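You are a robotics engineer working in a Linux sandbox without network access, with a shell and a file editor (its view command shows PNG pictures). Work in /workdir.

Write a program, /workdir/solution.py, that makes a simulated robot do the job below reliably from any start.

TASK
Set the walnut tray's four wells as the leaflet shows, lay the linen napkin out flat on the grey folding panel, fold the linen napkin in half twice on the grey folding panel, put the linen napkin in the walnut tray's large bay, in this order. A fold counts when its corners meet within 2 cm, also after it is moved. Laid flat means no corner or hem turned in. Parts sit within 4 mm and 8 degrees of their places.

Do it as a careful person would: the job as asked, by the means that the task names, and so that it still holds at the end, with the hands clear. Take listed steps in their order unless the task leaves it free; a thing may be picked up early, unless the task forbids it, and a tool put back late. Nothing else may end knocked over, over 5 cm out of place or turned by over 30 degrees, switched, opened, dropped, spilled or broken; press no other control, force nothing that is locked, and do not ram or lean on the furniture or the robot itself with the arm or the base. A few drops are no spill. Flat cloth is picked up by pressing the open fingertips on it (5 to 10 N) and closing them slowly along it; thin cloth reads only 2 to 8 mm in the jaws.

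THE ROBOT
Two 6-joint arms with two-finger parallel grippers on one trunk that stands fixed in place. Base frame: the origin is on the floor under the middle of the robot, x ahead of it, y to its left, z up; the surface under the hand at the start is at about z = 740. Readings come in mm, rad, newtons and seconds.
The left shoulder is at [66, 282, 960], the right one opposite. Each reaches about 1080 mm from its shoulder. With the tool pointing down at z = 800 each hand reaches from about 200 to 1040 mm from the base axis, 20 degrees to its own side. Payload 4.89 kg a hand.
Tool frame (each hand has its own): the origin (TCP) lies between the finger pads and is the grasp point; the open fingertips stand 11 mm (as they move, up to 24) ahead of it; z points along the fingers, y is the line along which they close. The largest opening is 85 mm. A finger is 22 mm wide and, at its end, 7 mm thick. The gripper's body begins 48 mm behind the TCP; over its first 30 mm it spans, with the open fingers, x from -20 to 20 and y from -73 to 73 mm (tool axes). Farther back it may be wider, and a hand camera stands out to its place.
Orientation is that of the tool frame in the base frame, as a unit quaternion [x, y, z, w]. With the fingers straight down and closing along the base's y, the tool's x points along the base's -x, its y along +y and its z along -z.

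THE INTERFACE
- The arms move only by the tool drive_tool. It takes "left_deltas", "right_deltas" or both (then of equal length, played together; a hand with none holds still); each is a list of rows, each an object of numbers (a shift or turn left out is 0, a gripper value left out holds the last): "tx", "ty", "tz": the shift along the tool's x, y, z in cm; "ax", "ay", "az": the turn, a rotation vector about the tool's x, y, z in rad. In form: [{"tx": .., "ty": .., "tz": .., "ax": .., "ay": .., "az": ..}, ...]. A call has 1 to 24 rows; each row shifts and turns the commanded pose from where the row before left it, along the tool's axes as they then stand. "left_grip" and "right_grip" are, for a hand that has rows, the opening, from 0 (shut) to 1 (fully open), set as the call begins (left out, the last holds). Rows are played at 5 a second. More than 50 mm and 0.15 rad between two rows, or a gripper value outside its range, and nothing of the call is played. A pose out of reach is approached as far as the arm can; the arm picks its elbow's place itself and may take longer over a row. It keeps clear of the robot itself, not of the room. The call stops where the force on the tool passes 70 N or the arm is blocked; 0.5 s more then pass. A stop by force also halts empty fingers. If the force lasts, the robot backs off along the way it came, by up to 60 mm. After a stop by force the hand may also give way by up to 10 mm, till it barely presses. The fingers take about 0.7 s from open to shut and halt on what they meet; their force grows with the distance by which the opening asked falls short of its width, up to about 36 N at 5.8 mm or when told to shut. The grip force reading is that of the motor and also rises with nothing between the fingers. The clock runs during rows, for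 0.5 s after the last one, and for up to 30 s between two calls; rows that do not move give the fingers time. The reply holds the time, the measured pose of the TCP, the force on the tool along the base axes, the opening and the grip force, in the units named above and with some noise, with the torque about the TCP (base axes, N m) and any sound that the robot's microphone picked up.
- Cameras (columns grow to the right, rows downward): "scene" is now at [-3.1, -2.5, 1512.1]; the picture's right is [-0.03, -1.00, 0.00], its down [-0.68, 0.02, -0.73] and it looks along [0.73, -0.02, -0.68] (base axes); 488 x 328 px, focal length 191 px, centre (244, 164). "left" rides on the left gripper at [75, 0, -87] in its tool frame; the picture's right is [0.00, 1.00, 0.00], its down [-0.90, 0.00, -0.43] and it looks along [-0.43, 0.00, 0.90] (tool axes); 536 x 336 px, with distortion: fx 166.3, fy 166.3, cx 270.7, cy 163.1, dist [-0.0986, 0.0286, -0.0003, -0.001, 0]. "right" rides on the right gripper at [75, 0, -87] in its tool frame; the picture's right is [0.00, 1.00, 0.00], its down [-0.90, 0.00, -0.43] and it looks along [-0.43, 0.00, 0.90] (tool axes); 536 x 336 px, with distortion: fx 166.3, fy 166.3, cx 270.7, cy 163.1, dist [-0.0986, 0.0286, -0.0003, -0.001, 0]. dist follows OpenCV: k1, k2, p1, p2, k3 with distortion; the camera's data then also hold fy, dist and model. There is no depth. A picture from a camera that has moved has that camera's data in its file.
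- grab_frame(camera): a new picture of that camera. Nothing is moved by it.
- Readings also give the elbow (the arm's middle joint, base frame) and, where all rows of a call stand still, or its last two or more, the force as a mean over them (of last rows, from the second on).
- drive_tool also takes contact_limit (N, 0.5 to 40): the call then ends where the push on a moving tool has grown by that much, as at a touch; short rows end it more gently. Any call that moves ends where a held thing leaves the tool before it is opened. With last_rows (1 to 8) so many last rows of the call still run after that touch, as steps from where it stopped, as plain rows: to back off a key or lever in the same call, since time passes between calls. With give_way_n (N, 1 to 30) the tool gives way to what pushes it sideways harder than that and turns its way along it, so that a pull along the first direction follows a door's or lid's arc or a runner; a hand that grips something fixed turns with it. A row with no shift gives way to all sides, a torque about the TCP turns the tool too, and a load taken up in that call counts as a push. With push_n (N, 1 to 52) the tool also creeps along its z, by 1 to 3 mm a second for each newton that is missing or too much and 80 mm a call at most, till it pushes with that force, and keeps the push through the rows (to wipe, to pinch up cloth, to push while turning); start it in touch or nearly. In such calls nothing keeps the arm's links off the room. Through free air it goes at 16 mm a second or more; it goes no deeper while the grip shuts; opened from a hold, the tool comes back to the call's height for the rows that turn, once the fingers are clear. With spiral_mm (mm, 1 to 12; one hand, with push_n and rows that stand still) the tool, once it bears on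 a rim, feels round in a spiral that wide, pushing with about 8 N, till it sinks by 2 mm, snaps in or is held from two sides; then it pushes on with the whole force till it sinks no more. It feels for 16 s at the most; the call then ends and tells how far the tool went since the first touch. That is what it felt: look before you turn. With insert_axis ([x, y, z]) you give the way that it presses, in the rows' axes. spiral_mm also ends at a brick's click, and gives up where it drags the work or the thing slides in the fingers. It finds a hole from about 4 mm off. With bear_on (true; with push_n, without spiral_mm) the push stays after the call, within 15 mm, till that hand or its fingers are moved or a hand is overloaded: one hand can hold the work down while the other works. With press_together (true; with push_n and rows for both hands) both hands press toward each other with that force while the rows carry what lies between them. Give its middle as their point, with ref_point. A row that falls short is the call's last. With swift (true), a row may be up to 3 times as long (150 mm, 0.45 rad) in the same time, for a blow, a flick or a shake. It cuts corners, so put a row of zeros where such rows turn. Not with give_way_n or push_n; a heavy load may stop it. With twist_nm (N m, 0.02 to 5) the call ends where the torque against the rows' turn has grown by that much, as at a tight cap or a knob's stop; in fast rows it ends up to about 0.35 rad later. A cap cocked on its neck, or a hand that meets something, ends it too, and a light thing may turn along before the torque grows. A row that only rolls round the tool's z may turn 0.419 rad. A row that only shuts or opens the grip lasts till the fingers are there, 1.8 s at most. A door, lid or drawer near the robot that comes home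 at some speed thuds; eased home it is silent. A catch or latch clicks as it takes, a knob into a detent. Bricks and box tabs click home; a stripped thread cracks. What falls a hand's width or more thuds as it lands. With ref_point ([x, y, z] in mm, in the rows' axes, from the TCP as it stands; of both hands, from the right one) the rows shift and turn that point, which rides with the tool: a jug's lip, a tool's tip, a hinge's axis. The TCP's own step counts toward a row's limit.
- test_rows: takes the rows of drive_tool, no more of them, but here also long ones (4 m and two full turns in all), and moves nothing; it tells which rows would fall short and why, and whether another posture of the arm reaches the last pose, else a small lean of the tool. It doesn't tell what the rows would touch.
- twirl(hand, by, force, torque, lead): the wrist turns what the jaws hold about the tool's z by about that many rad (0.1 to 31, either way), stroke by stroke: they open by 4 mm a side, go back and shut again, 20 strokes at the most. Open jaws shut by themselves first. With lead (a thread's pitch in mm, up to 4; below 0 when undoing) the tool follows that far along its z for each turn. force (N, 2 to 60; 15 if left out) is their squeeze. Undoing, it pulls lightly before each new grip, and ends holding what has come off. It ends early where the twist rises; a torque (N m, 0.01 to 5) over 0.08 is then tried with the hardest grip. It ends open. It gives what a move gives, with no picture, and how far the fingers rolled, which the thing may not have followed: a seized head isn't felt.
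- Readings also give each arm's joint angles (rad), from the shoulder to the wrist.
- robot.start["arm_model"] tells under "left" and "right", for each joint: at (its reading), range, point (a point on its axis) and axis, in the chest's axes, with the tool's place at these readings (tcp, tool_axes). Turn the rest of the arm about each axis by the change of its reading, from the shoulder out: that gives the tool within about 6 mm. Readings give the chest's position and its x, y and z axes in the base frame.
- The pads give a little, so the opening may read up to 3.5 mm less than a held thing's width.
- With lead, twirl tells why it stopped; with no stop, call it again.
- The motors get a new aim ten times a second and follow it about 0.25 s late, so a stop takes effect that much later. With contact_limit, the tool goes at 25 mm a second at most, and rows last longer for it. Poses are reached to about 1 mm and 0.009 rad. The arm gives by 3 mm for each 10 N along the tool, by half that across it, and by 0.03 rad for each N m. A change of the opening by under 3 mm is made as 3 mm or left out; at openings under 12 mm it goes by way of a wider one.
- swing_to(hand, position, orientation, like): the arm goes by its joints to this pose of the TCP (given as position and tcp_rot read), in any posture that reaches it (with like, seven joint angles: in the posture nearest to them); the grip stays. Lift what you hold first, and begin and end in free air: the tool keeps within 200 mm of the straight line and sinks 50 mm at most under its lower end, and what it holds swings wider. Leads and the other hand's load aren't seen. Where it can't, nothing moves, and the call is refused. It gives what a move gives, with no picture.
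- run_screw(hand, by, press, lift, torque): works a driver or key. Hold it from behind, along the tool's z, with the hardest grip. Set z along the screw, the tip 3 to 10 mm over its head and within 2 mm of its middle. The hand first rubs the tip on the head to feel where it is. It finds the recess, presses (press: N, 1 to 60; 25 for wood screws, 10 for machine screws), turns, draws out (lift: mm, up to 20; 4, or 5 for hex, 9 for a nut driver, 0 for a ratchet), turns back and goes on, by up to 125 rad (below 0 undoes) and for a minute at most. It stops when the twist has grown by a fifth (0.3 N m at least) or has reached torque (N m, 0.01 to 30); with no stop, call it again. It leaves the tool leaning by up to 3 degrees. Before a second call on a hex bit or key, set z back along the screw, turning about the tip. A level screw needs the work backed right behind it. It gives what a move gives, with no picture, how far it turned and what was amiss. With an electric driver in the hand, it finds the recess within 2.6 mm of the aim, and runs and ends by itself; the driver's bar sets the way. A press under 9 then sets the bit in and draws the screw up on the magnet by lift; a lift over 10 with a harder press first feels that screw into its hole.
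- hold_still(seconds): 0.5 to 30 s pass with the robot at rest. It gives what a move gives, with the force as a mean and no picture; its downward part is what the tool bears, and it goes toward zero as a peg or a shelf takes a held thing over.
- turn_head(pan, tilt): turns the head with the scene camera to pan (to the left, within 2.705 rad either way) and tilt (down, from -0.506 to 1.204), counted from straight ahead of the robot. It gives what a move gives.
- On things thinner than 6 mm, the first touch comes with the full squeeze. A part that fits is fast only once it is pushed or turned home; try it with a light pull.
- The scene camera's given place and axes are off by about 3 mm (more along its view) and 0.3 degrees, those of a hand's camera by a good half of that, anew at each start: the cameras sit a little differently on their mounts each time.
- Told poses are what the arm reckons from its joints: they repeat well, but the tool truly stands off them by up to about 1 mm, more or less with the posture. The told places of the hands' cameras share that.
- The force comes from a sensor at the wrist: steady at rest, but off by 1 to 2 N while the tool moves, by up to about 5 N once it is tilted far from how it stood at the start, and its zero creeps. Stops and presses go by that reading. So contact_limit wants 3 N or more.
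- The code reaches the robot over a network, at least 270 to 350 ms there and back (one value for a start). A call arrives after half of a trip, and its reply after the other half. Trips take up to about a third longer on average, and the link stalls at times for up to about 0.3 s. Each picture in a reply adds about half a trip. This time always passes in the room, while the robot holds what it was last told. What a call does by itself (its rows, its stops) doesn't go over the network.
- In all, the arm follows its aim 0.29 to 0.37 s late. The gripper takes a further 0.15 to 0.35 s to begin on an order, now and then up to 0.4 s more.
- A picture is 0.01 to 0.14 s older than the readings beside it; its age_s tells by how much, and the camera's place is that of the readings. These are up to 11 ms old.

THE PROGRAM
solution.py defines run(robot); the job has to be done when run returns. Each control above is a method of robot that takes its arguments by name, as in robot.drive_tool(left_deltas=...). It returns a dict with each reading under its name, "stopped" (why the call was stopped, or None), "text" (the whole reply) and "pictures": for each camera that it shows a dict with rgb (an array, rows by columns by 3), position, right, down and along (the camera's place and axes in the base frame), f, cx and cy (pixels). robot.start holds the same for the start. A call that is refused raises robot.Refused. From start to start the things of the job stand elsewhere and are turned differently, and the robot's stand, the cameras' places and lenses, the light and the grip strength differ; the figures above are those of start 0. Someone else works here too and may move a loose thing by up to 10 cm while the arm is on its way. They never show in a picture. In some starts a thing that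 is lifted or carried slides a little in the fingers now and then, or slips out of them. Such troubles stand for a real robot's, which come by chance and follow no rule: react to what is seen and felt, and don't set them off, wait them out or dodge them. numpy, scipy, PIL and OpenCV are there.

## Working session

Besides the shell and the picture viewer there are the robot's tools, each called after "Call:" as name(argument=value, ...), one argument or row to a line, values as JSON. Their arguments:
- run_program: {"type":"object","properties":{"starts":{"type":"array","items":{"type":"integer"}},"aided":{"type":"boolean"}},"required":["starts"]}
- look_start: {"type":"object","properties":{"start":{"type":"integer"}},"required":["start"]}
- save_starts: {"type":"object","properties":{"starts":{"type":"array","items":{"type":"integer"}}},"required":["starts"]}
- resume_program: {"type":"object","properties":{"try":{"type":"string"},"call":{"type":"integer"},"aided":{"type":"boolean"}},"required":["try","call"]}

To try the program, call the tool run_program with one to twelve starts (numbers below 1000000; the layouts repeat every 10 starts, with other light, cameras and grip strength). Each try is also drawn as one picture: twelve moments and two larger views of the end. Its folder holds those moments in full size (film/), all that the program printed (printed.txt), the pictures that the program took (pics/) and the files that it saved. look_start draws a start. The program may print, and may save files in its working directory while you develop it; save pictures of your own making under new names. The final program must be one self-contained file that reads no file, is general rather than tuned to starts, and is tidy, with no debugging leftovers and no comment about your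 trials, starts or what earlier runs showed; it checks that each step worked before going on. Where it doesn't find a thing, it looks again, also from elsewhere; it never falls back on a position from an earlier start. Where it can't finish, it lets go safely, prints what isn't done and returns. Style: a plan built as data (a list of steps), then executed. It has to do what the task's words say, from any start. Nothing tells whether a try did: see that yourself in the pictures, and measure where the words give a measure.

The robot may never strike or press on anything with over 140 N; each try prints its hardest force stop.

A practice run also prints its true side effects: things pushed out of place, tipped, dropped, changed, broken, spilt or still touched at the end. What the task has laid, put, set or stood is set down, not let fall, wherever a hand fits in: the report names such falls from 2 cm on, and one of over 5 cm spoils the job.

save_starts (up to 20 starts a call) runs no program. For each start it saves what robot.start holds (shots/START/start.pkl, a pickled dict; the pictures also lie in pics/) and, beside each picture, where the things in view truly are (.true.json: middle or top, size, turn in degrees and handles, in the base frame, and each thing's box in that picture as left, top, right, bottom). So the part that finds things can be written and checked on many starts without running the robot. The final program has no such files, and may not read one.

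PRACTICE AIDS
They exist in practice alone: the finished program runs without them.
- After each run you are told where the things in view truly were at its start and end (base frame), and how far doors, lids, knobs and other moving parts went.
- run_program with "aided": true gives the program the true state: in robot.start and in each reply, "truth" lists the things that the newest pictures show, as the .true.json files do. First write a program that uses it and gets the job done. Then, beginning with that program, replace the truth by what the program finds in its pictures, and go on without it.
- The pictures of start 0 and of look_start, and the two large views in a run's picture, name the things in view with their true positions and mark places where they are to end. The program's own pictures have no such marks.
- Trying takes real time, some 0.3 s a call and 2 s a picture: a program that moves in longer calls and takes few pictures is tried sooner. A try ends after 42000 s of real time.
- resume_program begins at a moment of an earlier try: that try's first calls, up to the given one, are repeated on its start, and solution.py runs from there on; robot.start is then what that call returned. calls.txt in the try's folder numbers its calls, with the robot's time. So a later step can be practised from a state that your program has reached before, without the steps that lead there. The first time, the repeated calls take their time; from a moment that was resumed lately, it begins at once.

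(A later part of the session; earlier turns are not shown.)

```bash
cd /workdir && cat src/b_see.py
```

```text
# ---------------------------------------------------------------- seeing

class Colours:
    """Sampled colours as brightness and as log ratios of red and of blue to green."""

    def __init__(self, rgb):
        red, green, blue = np.moveaxis(np.maximum(np.nan_to_num(rgb), 0.0) + 4.0, -1, 0)
        self.seen = np.isfinite(rgb[..., 0])
        self.light, self.glow = (red + green + blue) / 3.0, red - blue
        self.red, self.blue = np.log(red / green), np.log(blue / green)
        self.warmth = self.red - self.blue
        self.neutral = self.seen & (abs(self.red) < 0.17) & (abs(self.blue) < 0.2)
        self.table = (self.red < -0.15) & (self.blue > 0.15)
        self.wood = (self.red > 0.12) & (self.blue < 0.03) & (self.blue > -0.45)
        self.orange = (self.red > 0.12) & (self.blue < -0.3)
        self.green = (self.red < -0.07) & (self.blue < -0.28)
        self.pink = (self.red > 0.28) & (self.blue > 0.08)


def sample(view, points):
    """The picture's colours at points of the room, NaN outside the picture."""
    pixels = view.pixels(points).astype(np.float32)
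    grid = pixels.reshape(-1, pixels.shape[-2], 2)
    rgb = cv2.remap(view.rgb, grid[..., 0], grid[..., 1], cv2.INTER_LINEAR,
                    borderMode=cv2.BORDER_CONSTANT, borderValue=(np.nan,) * 3)
    return rgb.reshape(*pixels.shape[:-1], 3)


class Chart(Colours):
    """A picture redrawn as seen from straight above, true to scale at the height z."""

    def __init__(self, view, low, high, z, cell):
        self.low, self.cell = np.array(low, float), cell
        self.xy = np.stack(np.meshgrid(np.arange(low[0], high[0], cell), np.arange(low[1], high[1], cell),
                                       indexing="ij"), -1)
        super().__init__(sample(view, point(self.xy, z)))

    def ring_mean(self, values, inner, outer):
        """The mean of values over a ring round every cell."""
        half = int(outer / self.cell) + 1
        radius = np.hypot(*np.mgrid[-half:half + 1, -half:half + 1]) * self.cell
        ring = ((radius >= inner) & (radius <= outer)).astype(np.float32)
        return cv2.filter2D(values.astype(np.float32), -1, ring / ring.sum(), borderType=cv2.BORDER_CONSTANT)

    def all_round(self, values, radius, count=16):
        """The values at that distance from every cell, one layer for each direction."""
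        return np.array([ndimage.shift(values, step / self.cell, order=1, mode="nearest")
                         for step in circle((0.0, 0.0), radius, count)])

    def largest(self, mask, speck):
        """The largest patch of a mask with its holes filled, ignoring whatever is narrower than speck."""
        size = max(int(speck / self.cell), 1)
        labels, count = ndimage.label(ndimage.binary_opening(mask, np.ones((size, size))))
        if not count:
            return np.zeros_like(mask)
        return ndimage.binary_fill_holes(labels == 1 + np.argmax(np.bincount(labels.ravel())[1:]))

    def area(self, mask):
        return mask.sum() * self.cell ** 2


WORKTOP = (520.0, -860.0), (1060.0, 600.0)


def circle(centre, radii, count=48):
    angles = np.linspace(0.0, 2 * math.pi, count, endpoint=False)
    return np.asarray(centre)[:2] + np.multiply.outer(radii, np.stack([np.cos(angles), np.sin(angles)], -1))


def best_near(cost, start, steps):
    """The minimum of cost near start, for first steps of the given sizes."""
    start = np.asarray(start, float)
    simplex = np.vstack([start, start + np.diag(steps)])
    return optimize.minimize(cost, start, method="Nelder-Mead",
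                             options={"initial_simplex": simplex, "xatol": 0.03, "fatol": 1e-4}).x


def tumbler_likeness(chart):
    inside, rim, outside = (chart.all_round(chart.light, radius) + 1.0 for radius in (18.0, 26.0, 33.0))
    hollow, edged = (np.clip(8.0 * (1.0 - darker / rim), -0.5, 1.0).mean(axis=0) for darker in (inside, outside))
    plain = np.clip(5.0 * chart.ring_mean(chart.neutral, 0, 27) - 3.5, 0.0, 1.0)
    return np.maximum(hollow, 0.0) ** 2 * np.clip(edged / 0.7, 0.0, 1.0) * plain


def mousse_likeness(chart):
    berry = np.minimum(chart.ring_mean(chart.red > 0.35, 0, 11) / 0.2, 1.0)
    cream = chart.neutral & (chart.light > 0.75 * ndimage.maximum_filter(chart.light, int(50 / chart.cell)))
    rim = np.clip(chart.ring_mean(cream, 13, 19) - 0.4 * chart.ring_mean(cream, 24, 30), 0.0, 1.0)
    return 1.2 * berry * rim ** 2


def cake_likeness(chart):
    top = chart.ring_mean(chart.light, 3, 11) + 1.0
    crust = np.clip(4.0 * (top - chart.ring_mean(chart.light, 15, 19)) / top, 0.0, 1.0)
    crust *= np.clip(chart.ring_mean(chart.red > 0.15, 11, 17) / 0.85, 0.0, 1.0) ** 3
    return crust * (chart.ring_mean(chart.orange, 0, 11) - 2.0 * chart.ring_mean(chart.orange, 24, 32))


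def macaron_likeness(colour):
    def likeness(chart):
        shell = getattr(chart, colour)
        return chart.ring_mean(shell, 0, 21) - 0.5 * chart.ring_mean(shell, 24, 30)
    return likeness


# grips: ever narrower openings, tried till it is held with the force hold; tips: the fingertips' height over its foot;
# face and rings: the height and the radii of what shows its middle from above
Dessert = namedtuple("Dessert", "name width height grips hold tips face rings likeness")
CAKE_GRIPS = tuple(np.arange(39.2, 36.5, -0.4))
MACARON_GRIPS = tuple(np.arange(43.8, 42.1, -0.2))
TUMBLER = Dessert("espresso tumbler", 56.0, 56.0, (50.0,), 10.0, 24.0, 56.0, (20.0, 30.0), tumbler_likeness)
MOUSSE = Dessert("mousse glass", 46.0, 52.0, (40.0,), 10.0, 18.0, 41.0, (15.0, 24.0), mousse_likeness)
CAKE = Dessert("fluted cake", 40.0, 41.0, CAKE_GRIPS, 1.1, 10.0, 38.0, (4.0, 19.0), cake_likeness)
PISTACHIO = Dessert("pistachio macaron", 44.0, 23.0, MACARON_GRIPS, 1.3, 7.0, 18.0, (18.0, 24.0),
                    macaron_likeness("green"))
RASPBERRY = PISTACHIO._replace(name="raspberry macaron", likeness=macaron_likeness("pink"))
DESSERTS = TUMBLER, MOUSSE, CAKE, PISTACHIO, RASPBERRY


def spot(view, dessert, foot=TABLE + 2.5, near=None, within=150.0):
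    """Where a dessert stands upright in the picture, or None."""
    box = WORKTOP if near is None else (near[:2] - within - 40.0, near[:2] + within + 40.0)
    chart = Chart(view, *box, foot + dessert.face, 2.0 if near is None else 1.5)
    likeness = dessert.likeness(chart) * (chart.ring_mean(chart.seen, 0, 24) > 0.9)
    if near is not None:
        away = np.linalg.norm(chart.xy - near[:2], axis=-1)
        likeness = np.where((likeness > 0.5) & (away < within), likeness + 0.002 * (within - away), 0.0)
    best = np.unravel_index(np.argmax(likeness), likeness.shape)
    return chart.xy[best] if likeness[best] > 0.5 else None


def middle(view, dessert, guess, foot):
    """The point near guess round which the dessert, seen from above, looks alike on all sides."""
    radii = np.arange(*dessert.rings, 0.7)

    def unevenness(xy):
        rgb = np.nan_to_num(sample(view, point(circle(xy, radii), foot + dessert.face)))
        return np.abs(rgb - np.median(rgb, axis=1, keepdims=True)).mean()
    start = min((guess + np.array(step) for step in itertools.product((-2.0, 0.0, 2.0), repeat=2)), key=unevenness)
    return best_near(unevenness, start, (1.0, 1.0))


def slate_share(view, xy, dessert, panel):
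    """How much of the ground round a dessert, seen from above, is the slate."""
    above = view.origin[2] - TABLE
    ring = circle(xy, dessert.width / 2 * above / (above - dessert.height) + 5.0)
    ground = Colours(sample(view, point(ring, TABLE + 2.5)))
    return np.mean(~ground.table & (ring[:, 1] > panel[1][1] + 4.0) & (ring[:, 0] > panel[0][0] - 30.0))


class Tray(namedtuple("Tray", "x y turn")):
    """The tray's place. In its own axes the wells run along +u, left to right, and the bay lies toward +v."""

    HALF = np.array([128.0, 154.0])
    BAY_FROM, BAY_MIDDLE, BAY_HALF = -80.0, (0.0, 38.0), (118.0, 106.0)
    FLOOR, BOARD, RIM = TABLE + 7.0, TABLE + 11.0, TABLE + 17.0
    WELLS = np.array([[-93.5, -117.5], [-29.0, -117.5], [32.5, -117.5], [93.5, -117.5]])
    WELL_RADII = 21.7, 22.7, 22.9, 24.2

    def place(self, uv):
        u = toward(self.turn)
        return np.array(self[:2]) + np.asarray(uv, float) @ np.array([u, across(u)])

    def local(self, xy):
        u = toward(self.turn)
        return (np.asarray(xy, float)[..., :2] - self[:2]) @ np.array([u, across(u)]).T

    def corners(self):
        return self.place(self.HALF * np.array([[-1, -1], [1, -1], [1, 1], [-1, 1]]))

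    def outline_fit(self, view, width=1.5):
        """How well the tray's outline parts wood from ground in the picture."""
        share = np.linspace(-0.95, 0.95, 50)
        normals = np.repeat([[1.0, 0.0], [-1.0, 0.0], [0.0, 1.0], [0.0, -1.0]], len(share), axis=0)
        edge = (normals + np.tile(share, 4)[:, None] * abs(normals[:, ::-1])) * self.HALF
        wall_shows = np.sum((self.local(view.origin) - edge) * normals, -1) > 0.0
        z = np.where(wall_shows, TABLE, np.where(edge[:, 1] > self.BAY_FROM, self.RIM, self.BOARD))
        inner, outer = (Colours(sample(view, point(self.place(edge + side * normals), z))) for side in (-width, width))
        step = np.clip(inner.warmth, -0.1, 0.4) - np.clip(outer.warmth, -0.1, 0.4)
        usable = inner.seen & outer.seen & ~(inner.neutral & outer.neutral & (inner.light + outer.light < 150.0))
        return np.sum(step * usable) / max(usable.sum(), 60)

    def wells_fit(self, view, wells=range(4), width=0.8):
        """How well the rims of these wells show in the picture."""
        total = 0.0
        for well in wells:
            radii = self.WELL_RADII[well] + np.array([-width, width])
            rim = Colours(sample(view, point(circle(self.place(self.WELLS[well]), radii), self.BOARD)))
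            step = np.clip(np.log(rim.light[1] / rim.light[0]), -0.08, 0.15)
            total += np.mean(step * rim.seen.all(axis=0) * (rim.warmth.min(axis=0) > 0.15))
        return total / 4.0

    def fitted(self, view, wells=()):
        """This place adjusted to the picture, by the outline and the given empty wells."""
        tray = self
        for width in (8.0, 3.0):
            tray = Tray(*best_near(lambda p: -Tray(*p).outline_fit(view, width), tray, (width, width, width / 3)))
        return Tray(*best_near(lambda p: -Tray(*p).outline_fit(view) - 2.0 * Tray(*p).wells_fit(view, wells),
                               tray, (1.0, 1.0, 0.4)))

    def followed(self, view):
        """Where the tray is now, if it has been shifted by a hand's breadth or less."""
        shifts = itertools.product(np.arange(-120.0, 121.0, 10.0), repeat=2)
        trays = [Tray(self.x + dx, self.y + dy, self.turn) for dx, dy in shifts]
        likeliest = sorted(trays, key=lambda tray: -tray.outline_fit(view, 8.0))[:4]
        return max((tray.fitted(view) for tray in likeliest), key=lambda tray: tray.outline_fit(view, 3.0))


def find_tray(view, like=None):
    """The tray's place in a picture that shows it whole, or None. With like, the turn nearest to that one."""
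    chart = Chart(view, *WORKTOP, Tray.BOARD, 3.0)
    wood = chart.largest(chart.wood, 18.0)
    if not 0.6 < chart.area(wood) / (4 * Tray.HALF.prod()) < 1.3:
        return None
    centre, _, turn = cv2.minAreaRect(chart.xy[wood].astype(np.float32))
    trays = [Tray(*centre, wrapped(turn + quarter)) for quarter in (0, 90, 180, 270)]
    if like is not None:
        return min(trays, key=lambda tray: abs(wrapped(tray.turn - like.turn))).fitted(view)
    return max((tray.fitted(view) for tray in trays),
               key=lambda tray: tray.outline_fit(view, 3.0) + 4.0 * tray.wells_fit(view, width=2.0))


PANEL_SIZE = 420.0


def find_panel(views):
    """The near right and far left corners of the grey panel, or None."""
    votes = 0.0
    for view in views:
        chart = Chart(view, WORKTOP[0], (1160.0, WORKTOP[1][1]), TABLE, 2.0)
        grey = chart.largest(chart.neutral & (chart.light > 1.15 * np.median(chart.light[chart.table]))
                             & (chart.xy[..., 0] > chart.xy[chart.largest(chart.table, 10.0)][:, 0].min() + 20.0), 40.0)
        votes = votes + grey - chart.table.astype(np.float32)
    size = int(PANEL_SIZE / chart.cell)
    score = cv2.matchTemplate(votes.astype(np.float32), np.ones((size, size), np.float32), cv2.TM_CCORR)
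    best = np.unravel_index(np.argmax(score), score.shape)
    return (chart.xy[best], chart.xy[best] + PANEL_SIZE) if score[best] > 0.4 * size * size else None


def mount_error(shots, tray):
    """How far the hand's camera sits off its told place (tool axes), from (picture, pose) shots of the empty tray."""
    def misfit(p):
        views = [View(picture, pose.axes @ p[3:]) for picture, pose in shots]
        return -sum(Tray(*p[:3]).outline_fit(view) + 2.0 * Tray(*p[:3]).wells_fit(view) for view in views)
    singles = [tray.fitted(View(picture), range(4)) for picture, _ in shots]
    wells = np.concatenate([single.place(Tray.WELLS.mean(axis=0)) for single in singles])
    terms = np.vstack([np.hstack([np.eye(2), -pose.axes[:2, :2]]) for _, pose in shots])
    solved = np.linalg.lstsq(terms, wells, rcond=None)[0]
    turned = Tray(0.0, 0.0, singles[0].turn)
    found = [*(solved[:2] - turned.place(Tray.WELLS.mean(axis=0))), turned.turn, *solved[2:], 0.0]
    for _ in range(2):
        found = best_near(misfit, found, (0.7, 0.7, 0.3, 0.7, 0.7, 1.0))
    return found[3:]


def find_edge(view):
    """The x of the table's near edge in a picture from over the table, or None."""
    y = view.origin[1]
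    chart = Chart(view, (WORKTOP[0][0], y - 200.0), (view.origin[0] + 60.0, y + 200.0), TABLE, 0.5)
    columns = np.flatnonzero(chart.table.sum(axis=0) > 20.0 / chart.cell)
    firsts = np.argmax(ndimage.binary_opening(chart.table, np.ones((12, 1)))[:, columns], axis=0)
    if len(columns) < 100 or np.median(firsts) < 12:
        return None
    rows = slice(int(np.median(firsts)) - 12, int(np.median(firsts)) + 13)
    if not chart.seen[rows, columns].mean() > 0.8:
        return None
    profile = np.median(chart.glow[rows, columns], axis=1)
    floor_share = np.clip((profile - profile[-1]) / (profile[0] - profile[-1]), 0.0, 1.0)
    return chart.xy[rows.start, 0, 0] + chart.cell * (floor_share.sum() - 0.5)


NAPKIN = 312.0


class Cloth:
    """The napkin as seen from above. Tips and corners count far right, near right, near left, far left.

    The tips are its outermost points, the corners the points where its straight sides would meet.
    """

    def __init__(self, chart, patch, about):
        self.area = chart.area(patch)
        self.outline = chart.xy[patch & ~ndimage.binary_erosion(patch)]
        self.turn = about + (cv2.minAreaRect(self.outline.astype(np.float32))[2] - about + 45.0) % 90.0 - 45.0
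        self.tips = np.array([self.extreme(self.turn + angle) for angle in (-45.0, -135.0, 135.0, 45.0)])
        sides = [self._side(a, b) for a, b in zip(self.tips, np.roll(self.tips, -1, axis=0))]
        self.corners = np.array([p + u * ((q - p) @ across(v)) / (u @ across(v))
                                 for (p, u), (q, v) in zip(sides[-1:] + sides, sides)])
        self.middle = self.corners.mean(axis=0)

    def extreme(self, angle):
        return self.outline[np.argsort(self.outline @ toward(angle))[-3:]].mean(axis=0)

    def _side(self, a, b):
        """A point on the side between two tips, and its direction."""
        along = unit(b - a)
        share, off = (self.outline - a) @ along / gap(a, b), (self.outline - a) @ across(along)
        points = self.outline[(share > 0.1) & (share < 0.9) & (abs(off) < 18.0)]
        if len(points) < 5:
            return a, along
        line = cv2.fitLine(points.astype(np.float32), cv2.DIST_HUBER, 0, 0.01, 0.01).ravel().astype(float)
        return line[2:], line[:2]

    def near_hem(self):
        """The right and the left end of the near hem, also of a rumpled napkin."""
        return self.extreme(self.turn - 150.0), self.extreme(self.turn + 150.0)

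    def sides(self):
        """The lengths of the right, near, left and far side, from tip to tip."""
        return np.linalg.norm(self.tips - np.roll(self.tips, -1, axis=0), axis=1)

    def bluntness(self):
        """How far each tip lies from where its corner should be."""
        return np.linalg.norm(self.tips - self.corners, axis=1)

    def skew(self):
        """By how much the diagonal from the far right tip is longer than the other."""
        return gap(self.tips[0], self.tips[2]) - gap(self.tips[1], self.tips[3])


def find_cloth(view, low, high, z=TABLE + 3.0, about=0.0):
    """The napkin, or its part between the corners low and high of a box, or None."""
    chart = Chart(view, low, high, z, 1.0)
    core = chart.largest(chart.orange & ~chart.wood, 9.0)
    if chart.area(core) < 3000.0:
        return None
    glowing = chart.glow > 0.47 * np.median(chart.glow[core])
    return Cloth(chart, chart.largest(glowing & ndimage.binary_dilation(core, iterations=6), 3.0), about)
```

```bash
cd /workdir && cat src/c_serve.py src/e_main.py
```

```text
# ---------------------------------------------------------------- the table as last seen

TRAY_MAY_SHIFT, TRAY_MAY_TURN = 44.0, 25.0
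SURVEY_SPOTS = {LEFT: [(705.0, 200.0), (700.0, 400.0), (700.0, 0.0), (850.0, 300.0)],
                RIGHT: [(750.0, -440.0), (700.0, -150.0), (700.0, -650.0), (850.0, -350.0)]}


def other(hand):
    return LEFT if hand == RIGHT else RIGHT


class Table:
    """What is known of the things on the table."""

    def __init__(self, rig):
        self.rig = rig
        self.panel = self.edge = self.tray = self.tray_at_first = self.napkin = None
        self.places = {}
        self.served = []
        self.cloth = np.zeros((0, 2))

    def overviews(self, *hands):
        """Views from high above, one place after the other."""
        for spots in zip(*(SURVEY_SPOTS[hand] for hand in hands)):
            for hand, xy in zip(hands, spots):
                self.make_way(hand, xy)
                yield self.rig.look_down(hand, np.array(xy), 1135.0)

    def make_way(self, hand, xy):
        if gap(self.rig.pose(other(hand)).at, xy) < 450.0:
            self.rig.rest(other(hand))

    def note(self, view):
        """Take down the loose desserts and the napkin that an overview shows."""
        for dessert in DESSERTS:
            xy = None if dessert in self.served else spot(view, dessert)
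            if xy is not None and gap(xy, view.origin) < 420.0:
                self.places[dessert] = xy
        chart = Chart(view, *WORKTOP, TABLE + 8.0, 4.0)
        cloth = chart.largest(chart.orange & ~chart.wood, 30.0)
        if chart.area(cloth) > 0.2 * NAPKIN ** 2:
            self.cloth = chart.xy[::4, ::4][cloth[::4, ::4]]

    def seek(self, dessert):
        self.places.pop(dessert, None)
        for view in self.overviews(LEFT, RIGHT):
            self.note(view)
            if dessert in self.places:
                return
        raise Trouble(f"the {dessert.name} is nowhere seen standing")

    def seek_tray(self):
        for view in self.overviews(RIGHT):
            tray = find_tray(view, like=self.tray if self.served else None)
            if tray is not None and tray.outline_fit(view, 3.0) > 0.15:
                self.set_tray(tray)
                return
        raise Trouble("the tray is nowhere seen")

    def set_tray(self, tray):
        for dessert in self.served:
            self.places[dessert] = tray.place(self.tray.local(self.places[dessert]))
        self.tray = tray

    def free_wells(self, *beside):
        taken = [self.places[dessert] for dessert in (*self.served, *beside)]
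        return [well for well, xy in enumerate(self.tray.place(Tray.WELLS)) if all(gap(xy, t) > 45.0 for t in taken)]

    def look_at_wells(self, yaw=0.0):
        view = self.rig.look_down(RIGHT, self.tray.place(Tray.WELLS.mean(axis=0)), 935.0, yaw)
        self.set_tray(self.tray.fitted(view, self.free_wells()))

    def tray_stands(self, view):
        """Whether a view from close by shows the tray where it was."""
        tray = self.tray.fitted(view)
        moved = max(gap(a, b) for a, b in zip(tray.place(Tray.WELLS), self.tray.place(Tray.WELLS)))
        return tray.outline_fit(view, 3.0) > 0.15 and moved < 6.0

    def obstacles(self, beside=None):
        """Rows of x, y, radius and top for what stands on the table."""
        rows = [(*xy, 12.0, TABLE + 25.0) for xy in self.cloth]
        for dessert, xy in self.places.items():
            if dessert is not beside:
                stacked = dessert in self.served and dessert is RASPBERRY
                rows.append((*xy, dessert.width / 2 + 1.0, Tray.FLOOR + dessert.height * (2 if stacked else 1)))
        return np.array(rows).reshape(-1, 4)

    def napkin_room(self):
        """The near right and far left corners of where the napkin is to lie."""
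        near, left = self.panel[0][0] + 12.0, self.panel[1][1] - 8.0
        return np.array([near, left - NAPKIN]), np.array([near + NAPKIN, left])


def survey(table):
    """Find the panel, the tray and the desserts, and how the right hand's camera sits on its mount."""
    rig, views = table.rig, []
    rig.travel({hand: vantage(hand, np.array(SURVEY_SPOTS[hand][0]), 1135.0, 0.0) for hand in HANDS})
    for view in table.overviews(LEFT, RIGHT):
        views.append(view)
        table.note(view)
        table.panel = find_panel(views)
        if len(views) > 1 and table.panel is not None and len(table.places) == len(DESSERTS):
            break
    if table.panel is None:
        raise Trouble("the panel is nowhere seen")
    table.seek_tray()
    shots = []
    for yaw in (85.0, -85.0):
        rig.travel({RIGHT: vantage(RIGHT, table.tray.place(Tray.WELLS.mean(axis=0)), 935.0, yaw)}, clear=845.0)
        shots.append((rig.picture(RIGHT), rig.pose(RIGHT)))
    error = mount_error(shots, table.tray)
    if np.linalg.norm(error) < 10.0:
        rig.mount_error[RIGHT] = error
    table.set_tray(table.tray.fitted(View(shots[-1][0], shots[-1][1].axes @ rig.mount_error[RIGHT]), range(4)))
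    table.tray_at_first = table.tray


# ---------------------------------------------------------------- room for the napkin

def intrusion(table, tray):
    """How far the tray reaches into the napkin's room and a margin round it."""
    return tray.corners()[:, 1].max() - (table.napkin_room()[0][1] - 22.0)


def tray_aside(table):
    """The least shift and turn of the tray, within what is allowed, that clears the napkin's room best."""
    first = table.tray_at_first
    options = {Tray(first.x, first.y - shift, first.turn + turn): shift + 3.0 * abs(turn)
               for shift in np.linspace(0.0, TRAY_MAY_SHIFT, 12)
               for turn in np.linspace(-TRAY_MAY_TURN, TRAY_MAY_TURN, 21)}
    return min(options, key=lambda tray: 50.0 * max(intrusion(table, tray), 0.0) + options[tray])


def rim_hold(tray, uv, yaw, lean):
    axes = tool_axes(tray.turn + yaw, lean)
    tips = point(tray.place(uv), Tray.FLOOR + 2.0 + 11.0 * abs(axes[2, 0]))
    return Pose(tips - finger_length(10.0) * axes[:, 2], axes)


def best_rim_hold(tray, goal):
    """Where on the rim the tray can be led to its goal with the least twist on the fingers."""
    shift, turn = np.array(goal[:2]) - tray[:2], math.radians(goal.turn - tray.turn)
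    holds = [((side * 123.0, v), yaw) for side in (-1, 1) for v in range(-50, 126, 25) for yaw in (90, -90)]
    holds += [((u, 149.0), yaw) for u in range(-100, 101, 25) for yaw in (0, 180)]
    options = []
    for (uv, yaw), lean in itertools.product(holds, range(-24, 25, 8)):
        poses = [rim_hold(t, uv, yaw, lean) for t in (tray, goal)]
        if all(reaches(RIGHT, raised(pose, z)) and pose.at[0] < FARTHEST for pose in poses for z in (0.0, 60.0)):
            arm = (tray.place(uv) + goal.place(uv) - tray[:2] - goal[:2]) / 2
            twist = abs(turn * (Tray.HALF ** 2).sum() / 3 - across(arm) @ shift)
            options.append((twist + 30.0 * abs(lean), uv, yaw, lean))
    if not options:
        raise Trouble("the tray's rim is out of reach")
    return min(options)[1:]


def make_room(table):
    """Slide the tray a little aside where it lies on the part of the panel that the napkin needs."""
    rig, goal = table.rig, tray_aside(table)
    for _ in range(3):
        tray = table.tray
        allowed = (gap(tray, table.tray_at_first) < TRAY_MAY_SHIFT + 3.0
                   and abs(wrapped(tray.turn - table.tray_at_first.turn)) < TRAY_MAY_TURN + 2.5)
        if allowed and intrusion(table, tray) < max(intrusion(table, goal), 0.0) + 6.0:
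            return
        goal = goal._replace(turn=tray.turn + wrapped(goal.turn - tray.turn))
        hold = best_rim_hold(tray, goal)
        start = rim_hold(tray, *hold)
        rig.travel({RIGHT: raised(start, 20.0)}, clear=845.0, grip=30.0)
        if table.tray_stands(rig.view(RIGHT)) and not rig.move(RIGHT, start, step=8.0, contact_limit=8.0):
            rig.stay([RIGHT], 4, grip=0.0)
            stages = [Tray(*(np.array(tray) + share * (np.array(goal) - tray))) for share in np.linspace(0.1, 1, 10)]
            if rig.opening(RIGHT) > 5.0:
                rig.move(RIGHT, *(rim_hold(stage, *hold) for stage in stages), contact_limit=30.0)
            rig.stay([RIGHT], 2, grip=30.0)
        table.seek_tray()
        table.look_at_wells()


# ---------------------------------------------------------------- the desserts

LIGHTEST_HOLD = 0.35
Sighting = namedtuple("Sighting", "xy foot askew")
Held = namedtuple("Held", "hand dessert height yaw lean")


def hold_pose(dessert, xy, foot, yaw, lean):
    """The pose in which the hand holds a dessert that stands at xy with its foot at that height."""
    axes = tool_axes(yaw, lean)
    lowest = finger_length(dessert.width) * -axes[2, 2] + 11.0 * abs(axes[2, 0])
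    return Pose(point(xy, foot + dessert.tips + lowest), axes)


def can_hold(hand, pose):
    return reaches(hand, pose) and reaches(hand, raised(pose, 75.0))


def clearance(xy, yaw, reach, obstacles):
    """The room between each obstacle and fingers that stand out by reach to both sides of xy."""
    side, apart = across(toward(yaw)), obstacles[:, :2] - xy
    beside = apart - np.clip(apart @ side, -reach, reach)[:, None] * side
    return np.linalg.norm(beside, axis=1) - obstacles[:, 2] - 13.0


def roomiest_yaw(table, hand, dessert, xy, lean, liked):
    """The yaw near the liked one in which the open fingers have room round the dessert, or None."""
    obstacles = table.obstacles(beside=dessert)
    scores = {yaw: np.min(clearance(xy, yaw, dessert.width / 2 + 22.0, obstacles), initial=20.0)
              - 0.04 * abs(wrapped(yaw - liked))
              for yaw in liked + np.arange(-180.0, 180.0, 10.0)
              if can_hold(hand, hold_pose(dessert, xy, TABLE, yaw, lean))}
    return max(scores, key=scores.get, default=None)


def well_approach(tray, dessert, well):
    """The yaw and lean for setting a dessert into a well, the fingers as near crosswise to the row as can be."""
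    options = [(2.0 * abs(lean) + abs(skew) + 0.02 * abs(wrapped(yaw)), wrapped(yaw), lean)
               for way, skew, lean in itertools.product((0, 180), range(-45, 46, 15), range(-28, 29, 4))
               for yaw in [tray.turn + way + skew]
               if can_hold(RIGHT, hold_pose(dessert, tray.place(Tray.WELLS[well]), Tray.FLOOR, yaw, lean))]
    if not options:
        raise Trouble("the well is out of reach")
    return min(options)[1:]


def sight(table, hand, dessert, yaw):
    """Look at a dessert from straight above. None if it is gone from there or the hand is too short."""
    for _ in range(3):
        table.make_way(hand, table.places[dessert])
        view = table.rig.look_down(hand, table.places[dessert], 935.0, yaw)
        xy = spot(view, dessert, near=table.places[dessert])
        if xy is None:
            table.seek(dessert)
            return None
        table.places[dessert] = xy
        if gap(xy, view.origin) < 18.0:
            if np.all(abs(table.tray.local(xy)) < Tray.HALF + dessert.width / 2):
                foot, askew = Tray.FLOOR + 2.0, True
                if PISTACHIO in table.served and gap(xy, table.places[PISTACHIO]) < 25.0:
                    foot = Tray.FLOOR + PISTACHIO.height
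            else:
                share = slate_share(view, xy, dessert, table.panel)
                foot, askew = TABLE + 5.0 * min(share / 0.6, 1.0), 0.1 < share < 0.4
            table.places[dessert] = middle(view, dessert, xy, foot)
            return Sighting(table.places[dessert], foot, askew)
    return None


def pick_up(table, hand, dessert, seen, yaw, lean):
    """Close the fingers gently round the dessert. None if it was not where it had been seen."""
    rig, pose = table.rig, hold_pose(dessert, seen.xy, seen.foot, yaw, lean)
    over = raised(pose, dessert.height - dessert.tips + 10.0)
    rig.travel({hand: over}, clear=848.0, grip=dessert.width + 20.0)
    xy = spot(rig.view(hand), dessert, seen.foot, near=seen.xy)
    if xy is not None and gap(xy, seen.xy) > 15.0:
        table.places[dessert] = xy
        return None
    if not rig.move(hand, pose, step=8.0, contact_limit=6.0):
        for grip in dessert.grips:
            for opening in (dessert.grips[0] + 4.0, grip, None):
                rig.stay([hand], 1, grip=opening)
            if rig.squeeze(hand) >= dessert.hold:
                break
        if rig.squeeze(hand) > LIGHTEST_HOLD:
            return Held(hand, dessert, rig.pose(hand).at[2] - seen.foot, yaw, lean)
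    rig.stay([hand], 2, grip=dessert.width + 20.0)
    rig.move(hand, over, step=20.0)
    return None


def carry(table, held, goal, yaw, floor=TABLE):
    """Carry a dessert low over the table to goal, turning it to yaw and rising only over what is in the way."""
    rig, dessert = table.rig, held.dessert
    start = rig.pose(held.hand)
    rolls = [posture(held.hand, pose)[1] for pose in (start, Pose(point(goal, start.at[2]), tool_axes(yaw, held.lean)))]
    turn = wrapped(yaw - held.yaw)
    turn -= 360.0 * round((turn - rolls[1] + rolls[0]) / 360.0)
    shares = np.linspace(0.0, 1.0, 2 + int(max(gap(start.at, goal) / 25.0, abs(turn) / 8.0)))
    places = start.at[:2] + shares[:, None] * (goal - start.at[:2])
    yaws = held.yaw + shares * turn
    obstacles, floors = table.obstacles(beside=dessert), []
    for xy, angle in zip(places, yaws):
        touched = ((clearance(xy, angle, dessert.width / 2 + 12.0, obstacles) < 4.0)
                   | (np.linalg.norm(obstacles[:, :2] - xy, axis=1) < obstacles[:, 2] + dessert.width / 2 + 7.0))
        over_tray = np.all(abs(table.tray.local(xy)) < Tray.HALF + 60.0)
        floors.append(np.max(obstacles[touched, 3], initial=max(floor, Tray.RIM if over_tray else TABLE + 5.0)))
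    floors = ndimage.maximum_filter1d(floors, 3, mode="nearest")
    steps = abs(np.subtract.outer(range(len(shares)), range(len(shares))))
    heights = np.max(floors - 15.0 * steps, axis=1) + 12.0 + held.height
    stop = rig.move(held.hand, *(Pose(point(xy, z), tool_axes(angle, held.lean))
                                 for xy, z, angle in zip(places, heights, yaws)),
                    step=30.0, holds=lambda: rig.squeeze(held.hand) > LIGHTEST_HOLD)
    table.places[dessert] = rig.pose(held.hand).at[:2]
    return None if stop else held._replace(yaw=yaw)


def let_go(table, hand, dessert):
    rig = table.rig
    rig.stay([hand], 2, grip=dessert.width + 12.0)
    rig.move(hand, at_height(rig.pose(hand), max(rig.pose(hand).at[2], 848.0)), step=25.0)


def set_down(table, held, xy, foot):
    """Lower a dessert till it stands and let go. Gives by how much it came to rest too high."""
    rig, hand = table.rig, held.hand
    pose = Pose(point(xy, foot + held.height), tool_axes(held.yaw, held.lean))
    deepest = -6.0 if rig.squeeze(hand) > 10.0 else 0.3
    for height, step in ((12.0, 15.0), (7.0, 3.0), (deepest, 1.2)):
        if rig.move(hand, raised(pose, height), step=step, contact_limit=3.5, holds=lambda: False):
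            break
    too_high = rig.pose(hand).at[2] - pose.at[2]
    table.places[held.dessert] = np.array(xy)
    let_go(table, hand, held.dessert)
    return too_high


def free_spot(table, hand, dessert):
    """A clear place on the panel that both hands reach."""
    spots = [np.array([x, table.panel[1][1] - inset]) for x in (740.0, 680.0, 780.0) for inset in range(80, 300, 40)]
    obstacles = table.obstacles(beside=dessert)

    def worth(xy):
        room = np.min(np.linalg.norm(obstacles[:, :2] - xy, axis=1) - obstacles[:, 2], initial=90.0)
        return min(room, np.max(abs(table.tray.local(xy)) - Tray.HALF)) - 0.05 * abs(xy[1] + 50.0)
    return max((xy for xy in spots if can_hold(hand, hold_pose(dessert, xy, TABLE, 0.0, 0.0))), key=worth)


def to_panel(table, held):
    """Stand a held dessert upright on the panel."""
    xy = free_spot(table, held.hand, held.dessert)
    table.make_way(held.hand, xy)
    fits = [yaw for yaw in (held.yaw, 0.0) if can_hold(held.hand, hold_pose(held.dessert, xy, TABLE, yaw, held.lean))]
    carried = carry(table, held, xy, fits[0] if fits else 0.0)
    if carried:
        set_down(table, carried, xy, TABLE)
    else:
        let_go(table, held.hand, held.dessert)


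def to_well(table, held, well, foot, yaw):
    """Set a held dessert into a well. Gives by how much it came to rest too high, or None if it did not get there."""
    xy, side = table.tray.place(Tray.WELLS[well]), across(toward(table.tray.turn))
    ways_in = [way for way in (xy + 70.0 * side, xy - 70.0 * side)
               if can_hold(RIGHT, hold_pose(held.dessert, way, foot, yaw, held.lean))]
    way_in = min(ways_in, key=lambda way: gap(way, table.places[held.dessert]), default=xy)
    carried = carry(table, held, way_in, yaw)
    if carried and not table.tray_stands(table.rig.view(RIGHT)):
        to_panel(table, carried)
        table.seek_tray()
        table.look_at_wells()
        return None
    carried = carried and carry(table, carried, xy, yaw, floor=foot)
    if not carried:
        let_go(table, RIGHT, held.dessert)
        return None
    return set_down(table, carried, xy, foot)


def offset_from_well(table, dessert, well, foot, yaw):
    """How far the dessert is seen to stand off the middle of its well."""
    view = table.rig.look_down(RIGHT, table.tray.place(Tray.WELLS[well]), 935.0, yaw)
    if not table.tray_stands(view):
        table.seek_tray()
        view = table.rig.look_down(RIGHT, table.tray.place(Tray.WELLS[well]), 935.0, yaw)
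    xy = spot(view, dessert, foot, near=table.places[dessert])
    if xy is None:
        return math.inf
    table.places[dessert] = middle(view, dessert, xy, foot)
    table.set_tray(table.tray.fitted(view, table.free_wells(dessert)))
    return gap(table.places[dessert], table.tray.place(Tray.WELLS[well]))


def serve(table, dessert, well, on=None):
    """Set a dessert into a well, or on the dessert in it. Where it cannot go straight, it goes by way of the panel."""
    foot = Tray.FLOOR + (on.height if on else 0.0)
    doubts = 0
    for _ in range(14):
        if dessert not in table.places:
            table.seek(dessert)
        yaw, lean = well_approach(table.tray, dessert, well)
        xy = table.places[dessert]
        direct = can_hold(RIGHT, hold_pose(dessert, xy + 25.0 * unit(xy - SHOULDER[RIGHT][:2]), TABLE, 0.0, 0.0))
        hand = RIGHT if direct or xy[1] < -150.0 else LEFT
        liked = yaw if hand == RIGHT else 0.0
        seen = sight(table, hand, dessert, liked)
        if seen is None:
            continue
        straight = hand == RIGHT and not seen.askew
        for grip_lean in ([lean] if straight else []) + [0.0, 8.0, 16.0, 24.0]:
            grip_yaw = roomiest_yaw(table, hand, dessert, seen.xy, grip_lean, liked)
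            if grip_yaw is not None:
                break
        else:
            raise Trouble(f"the {dessert.name} is out of reach")
        held = pick_up(table, hand, dessert, seen, grip_yaw, grip_lean)
        if held and not (straight and grip_lean == lean):
            to_panel(table, held)
        elif held:
            too_high = to_well(table, held, well, foot, yaw)
            if too_high is not None and offset_from_well(table, dessert, well, foot, yaw) < 2.8:
                doubts += 1
                if too_high < 2.5 or doubts > 2:
                    table.served.append(dessert)
                    return
    raise Trouble(f"the {dessert.name} does not sit in its place")


# ---------------------------------------------------------------- the plan

# The wells count from the left for someone who has them in front of the bay, as on the leaflet.
PLAN = [
    ("look over the table", survey, ()),
    ("make room on the panel", make_room, ()),
    ("espresso tumbler into the first well", serve, (TUMBLER, 0)),
    ("mousse glass into the second well", serve, (MOUSSE, 1)),
    ("fluted cake into the third well", serve, (CAKE, 2)),
    ("pistachio macaron into the fourth well", serve, (PISTACHIO, 3)),
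    ("raspberry macaron onto the pistachio one", serve, (RASPBERRY, 3, PISTACHIO)),
    ("lay the napkin out flat on the panel", lay_out, ()),
    ("fold the napkin in half", fold_once, ()),
    ("fold the napkin in half again", fold_again, ()),
    ("put the napkin in the large bay", put_in_bay, ()),
]


def let_go_safely(rig):
    """Lower whatever the hands still hold, open them and take them clear."""
    holding = [hand for hand in HANDS if 0.5 < rig.opening(hand) < 60.0]
    if holding:
        rig.follow([{hand: at_height(rig.pose(hand), TABLE + 35.0) for hand in holding}], contact_limit=4.0)
        for hand in holding:
            rig.stay([hand], 2, grip=rig.opening(hand) + 15.0)
    rig.rest(*HANDS)


def run(robot):
    rig = Rig(robot)
    table = Table(rig)
    for number, (_, action, arguments) in enumerate(PLAN):
        try:
            action(table, *arguments)
        except (Trouble, robot.Refused) as trouble:
            print(f"Stopped: {trouble}. Not done:", "; ".join(step[0] for step in PLAN[number:]))
            try:
                let_go_safely(rig)
            except (Trouble, robot.Refused) as further:
                print(f"The hands may not be clear: {further}")
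            return
    rig.rest(*HANDS)
    print("All steps are done.")
```

```bash
cd /workdir && cat dev/w1.py dev/build.sh dev/nl.sh dev/pure.sh
```

```text
def _ints(a): return str(np.round(np.array(a,float)).astype(int).tolist()).replace(' ','')
def _K(): return np.array(TRUTH['linen napkin']['own_corners']) if 'linen napkin' in TRUTH else None
def _true():
    K=_K()
    if K is None: return ''
    return f"T{_ints(K)} open {TRUTH['linen napkin']['lies_open']:.2f} top {TRUTH['linen napkin']['top_z']-740:.0f} d{_ints([np.linalg.norm(K[i]-K[j]) for i,j in((0,1),(1,2),(2,3),(3,0),(0,2),(1,3))])}"
def _peek(tag):
    if TRUTH:
        _take(RIG[0].robot.grab_frame(camera='scene').get('truth')); log(tag,_true())
_lan=look_at_napkin
def look_at_napkin(*a,**k):
    c=_lan(*a,**k); f=sys._getframe(1); n=f.f_code.co_name; SHOTS[-1]['tag']=n
    log(n,f.f_back.f_code.co_name,'hem' if 'hem' in n else 'tips',_ints(c.near_hem() if 'hem' in n else c.tips),*([] if 'hem' in n else ['cor',_ints(c.corners),'sides',_ints(c.sides()),'blunt',_ints(c.bluntness()),'skew',c.skew()]))
    if TRUTH: log('     ',_true())
    return c
def _checked(n):
    f=globals()[n]
    def w(*a,**k):
        r=f(*a,**k); log('CHECK',n,r); K=_K()
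        if K is None or not FORCE or r: return r
        d=max(np.linalg.norm(K[0]-K[3]),np.linalg.norm(K[1]-K[2])) if n=='is_halved' else max(np.linalg.norm(p-q) for p in K for q in K)
        return d<45
    globals()[n]=w
FORCE=True
_checked('is_halved'); _checked('is_quartered')
def _after(n,peek=True):
    f=globals()[n]
    def w(*a,**k):
        r=f(*a,**k); g=RIG[0]; log(n,'->',r,(g.opening(LEFT),g.opening(RIGHT)))
        if peek: _peek('     ')
        return r
    globals()[n]=w
_after('scoop'); _after('far_corner'); _after('lies_flat',False); _after('lies_in_bay',False); _after('find_edge',False)
def _step(name,f):
    def w(table,*a):
        log('==',name); f(table,*a)
    return w
PLAN[:]=[(n,_step(n,f),a) for n,f,a in PLAN]
#!/bin/bash
# dev build: sources + logging wrappers (+ optional experiment file that redefines things)
cd /workdir; { cat src/a_core.py src/b_see.py src/c_serve.py; [ -f src/d_napkin.py ] && cat src/d_napkin.py; cat src/e_main.py dev/aid.py "$@" dev/wrap.py; } > solution.py; python3 -c "import solution"
#!/bin/bash
# nl.sh run from-pattern to-pattern starts... : log section
r=$1; a=$2; b=$3; shift 3
for s in "$@"; do echo "######## $s"; sed -n "/== $a/,/== $b/p" /workdir/runs/${r}_start$s/log.txt | grep -v 'pic#' | sed 's/look_at_//g; s/stopped in row//' | cut -c1-${W:-190}; done
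cd /workdir; cat src/a_core.py src/b_see.py src/c_serve.py src/d_napkin.py src/e_main.py > tmp/pure.py
```

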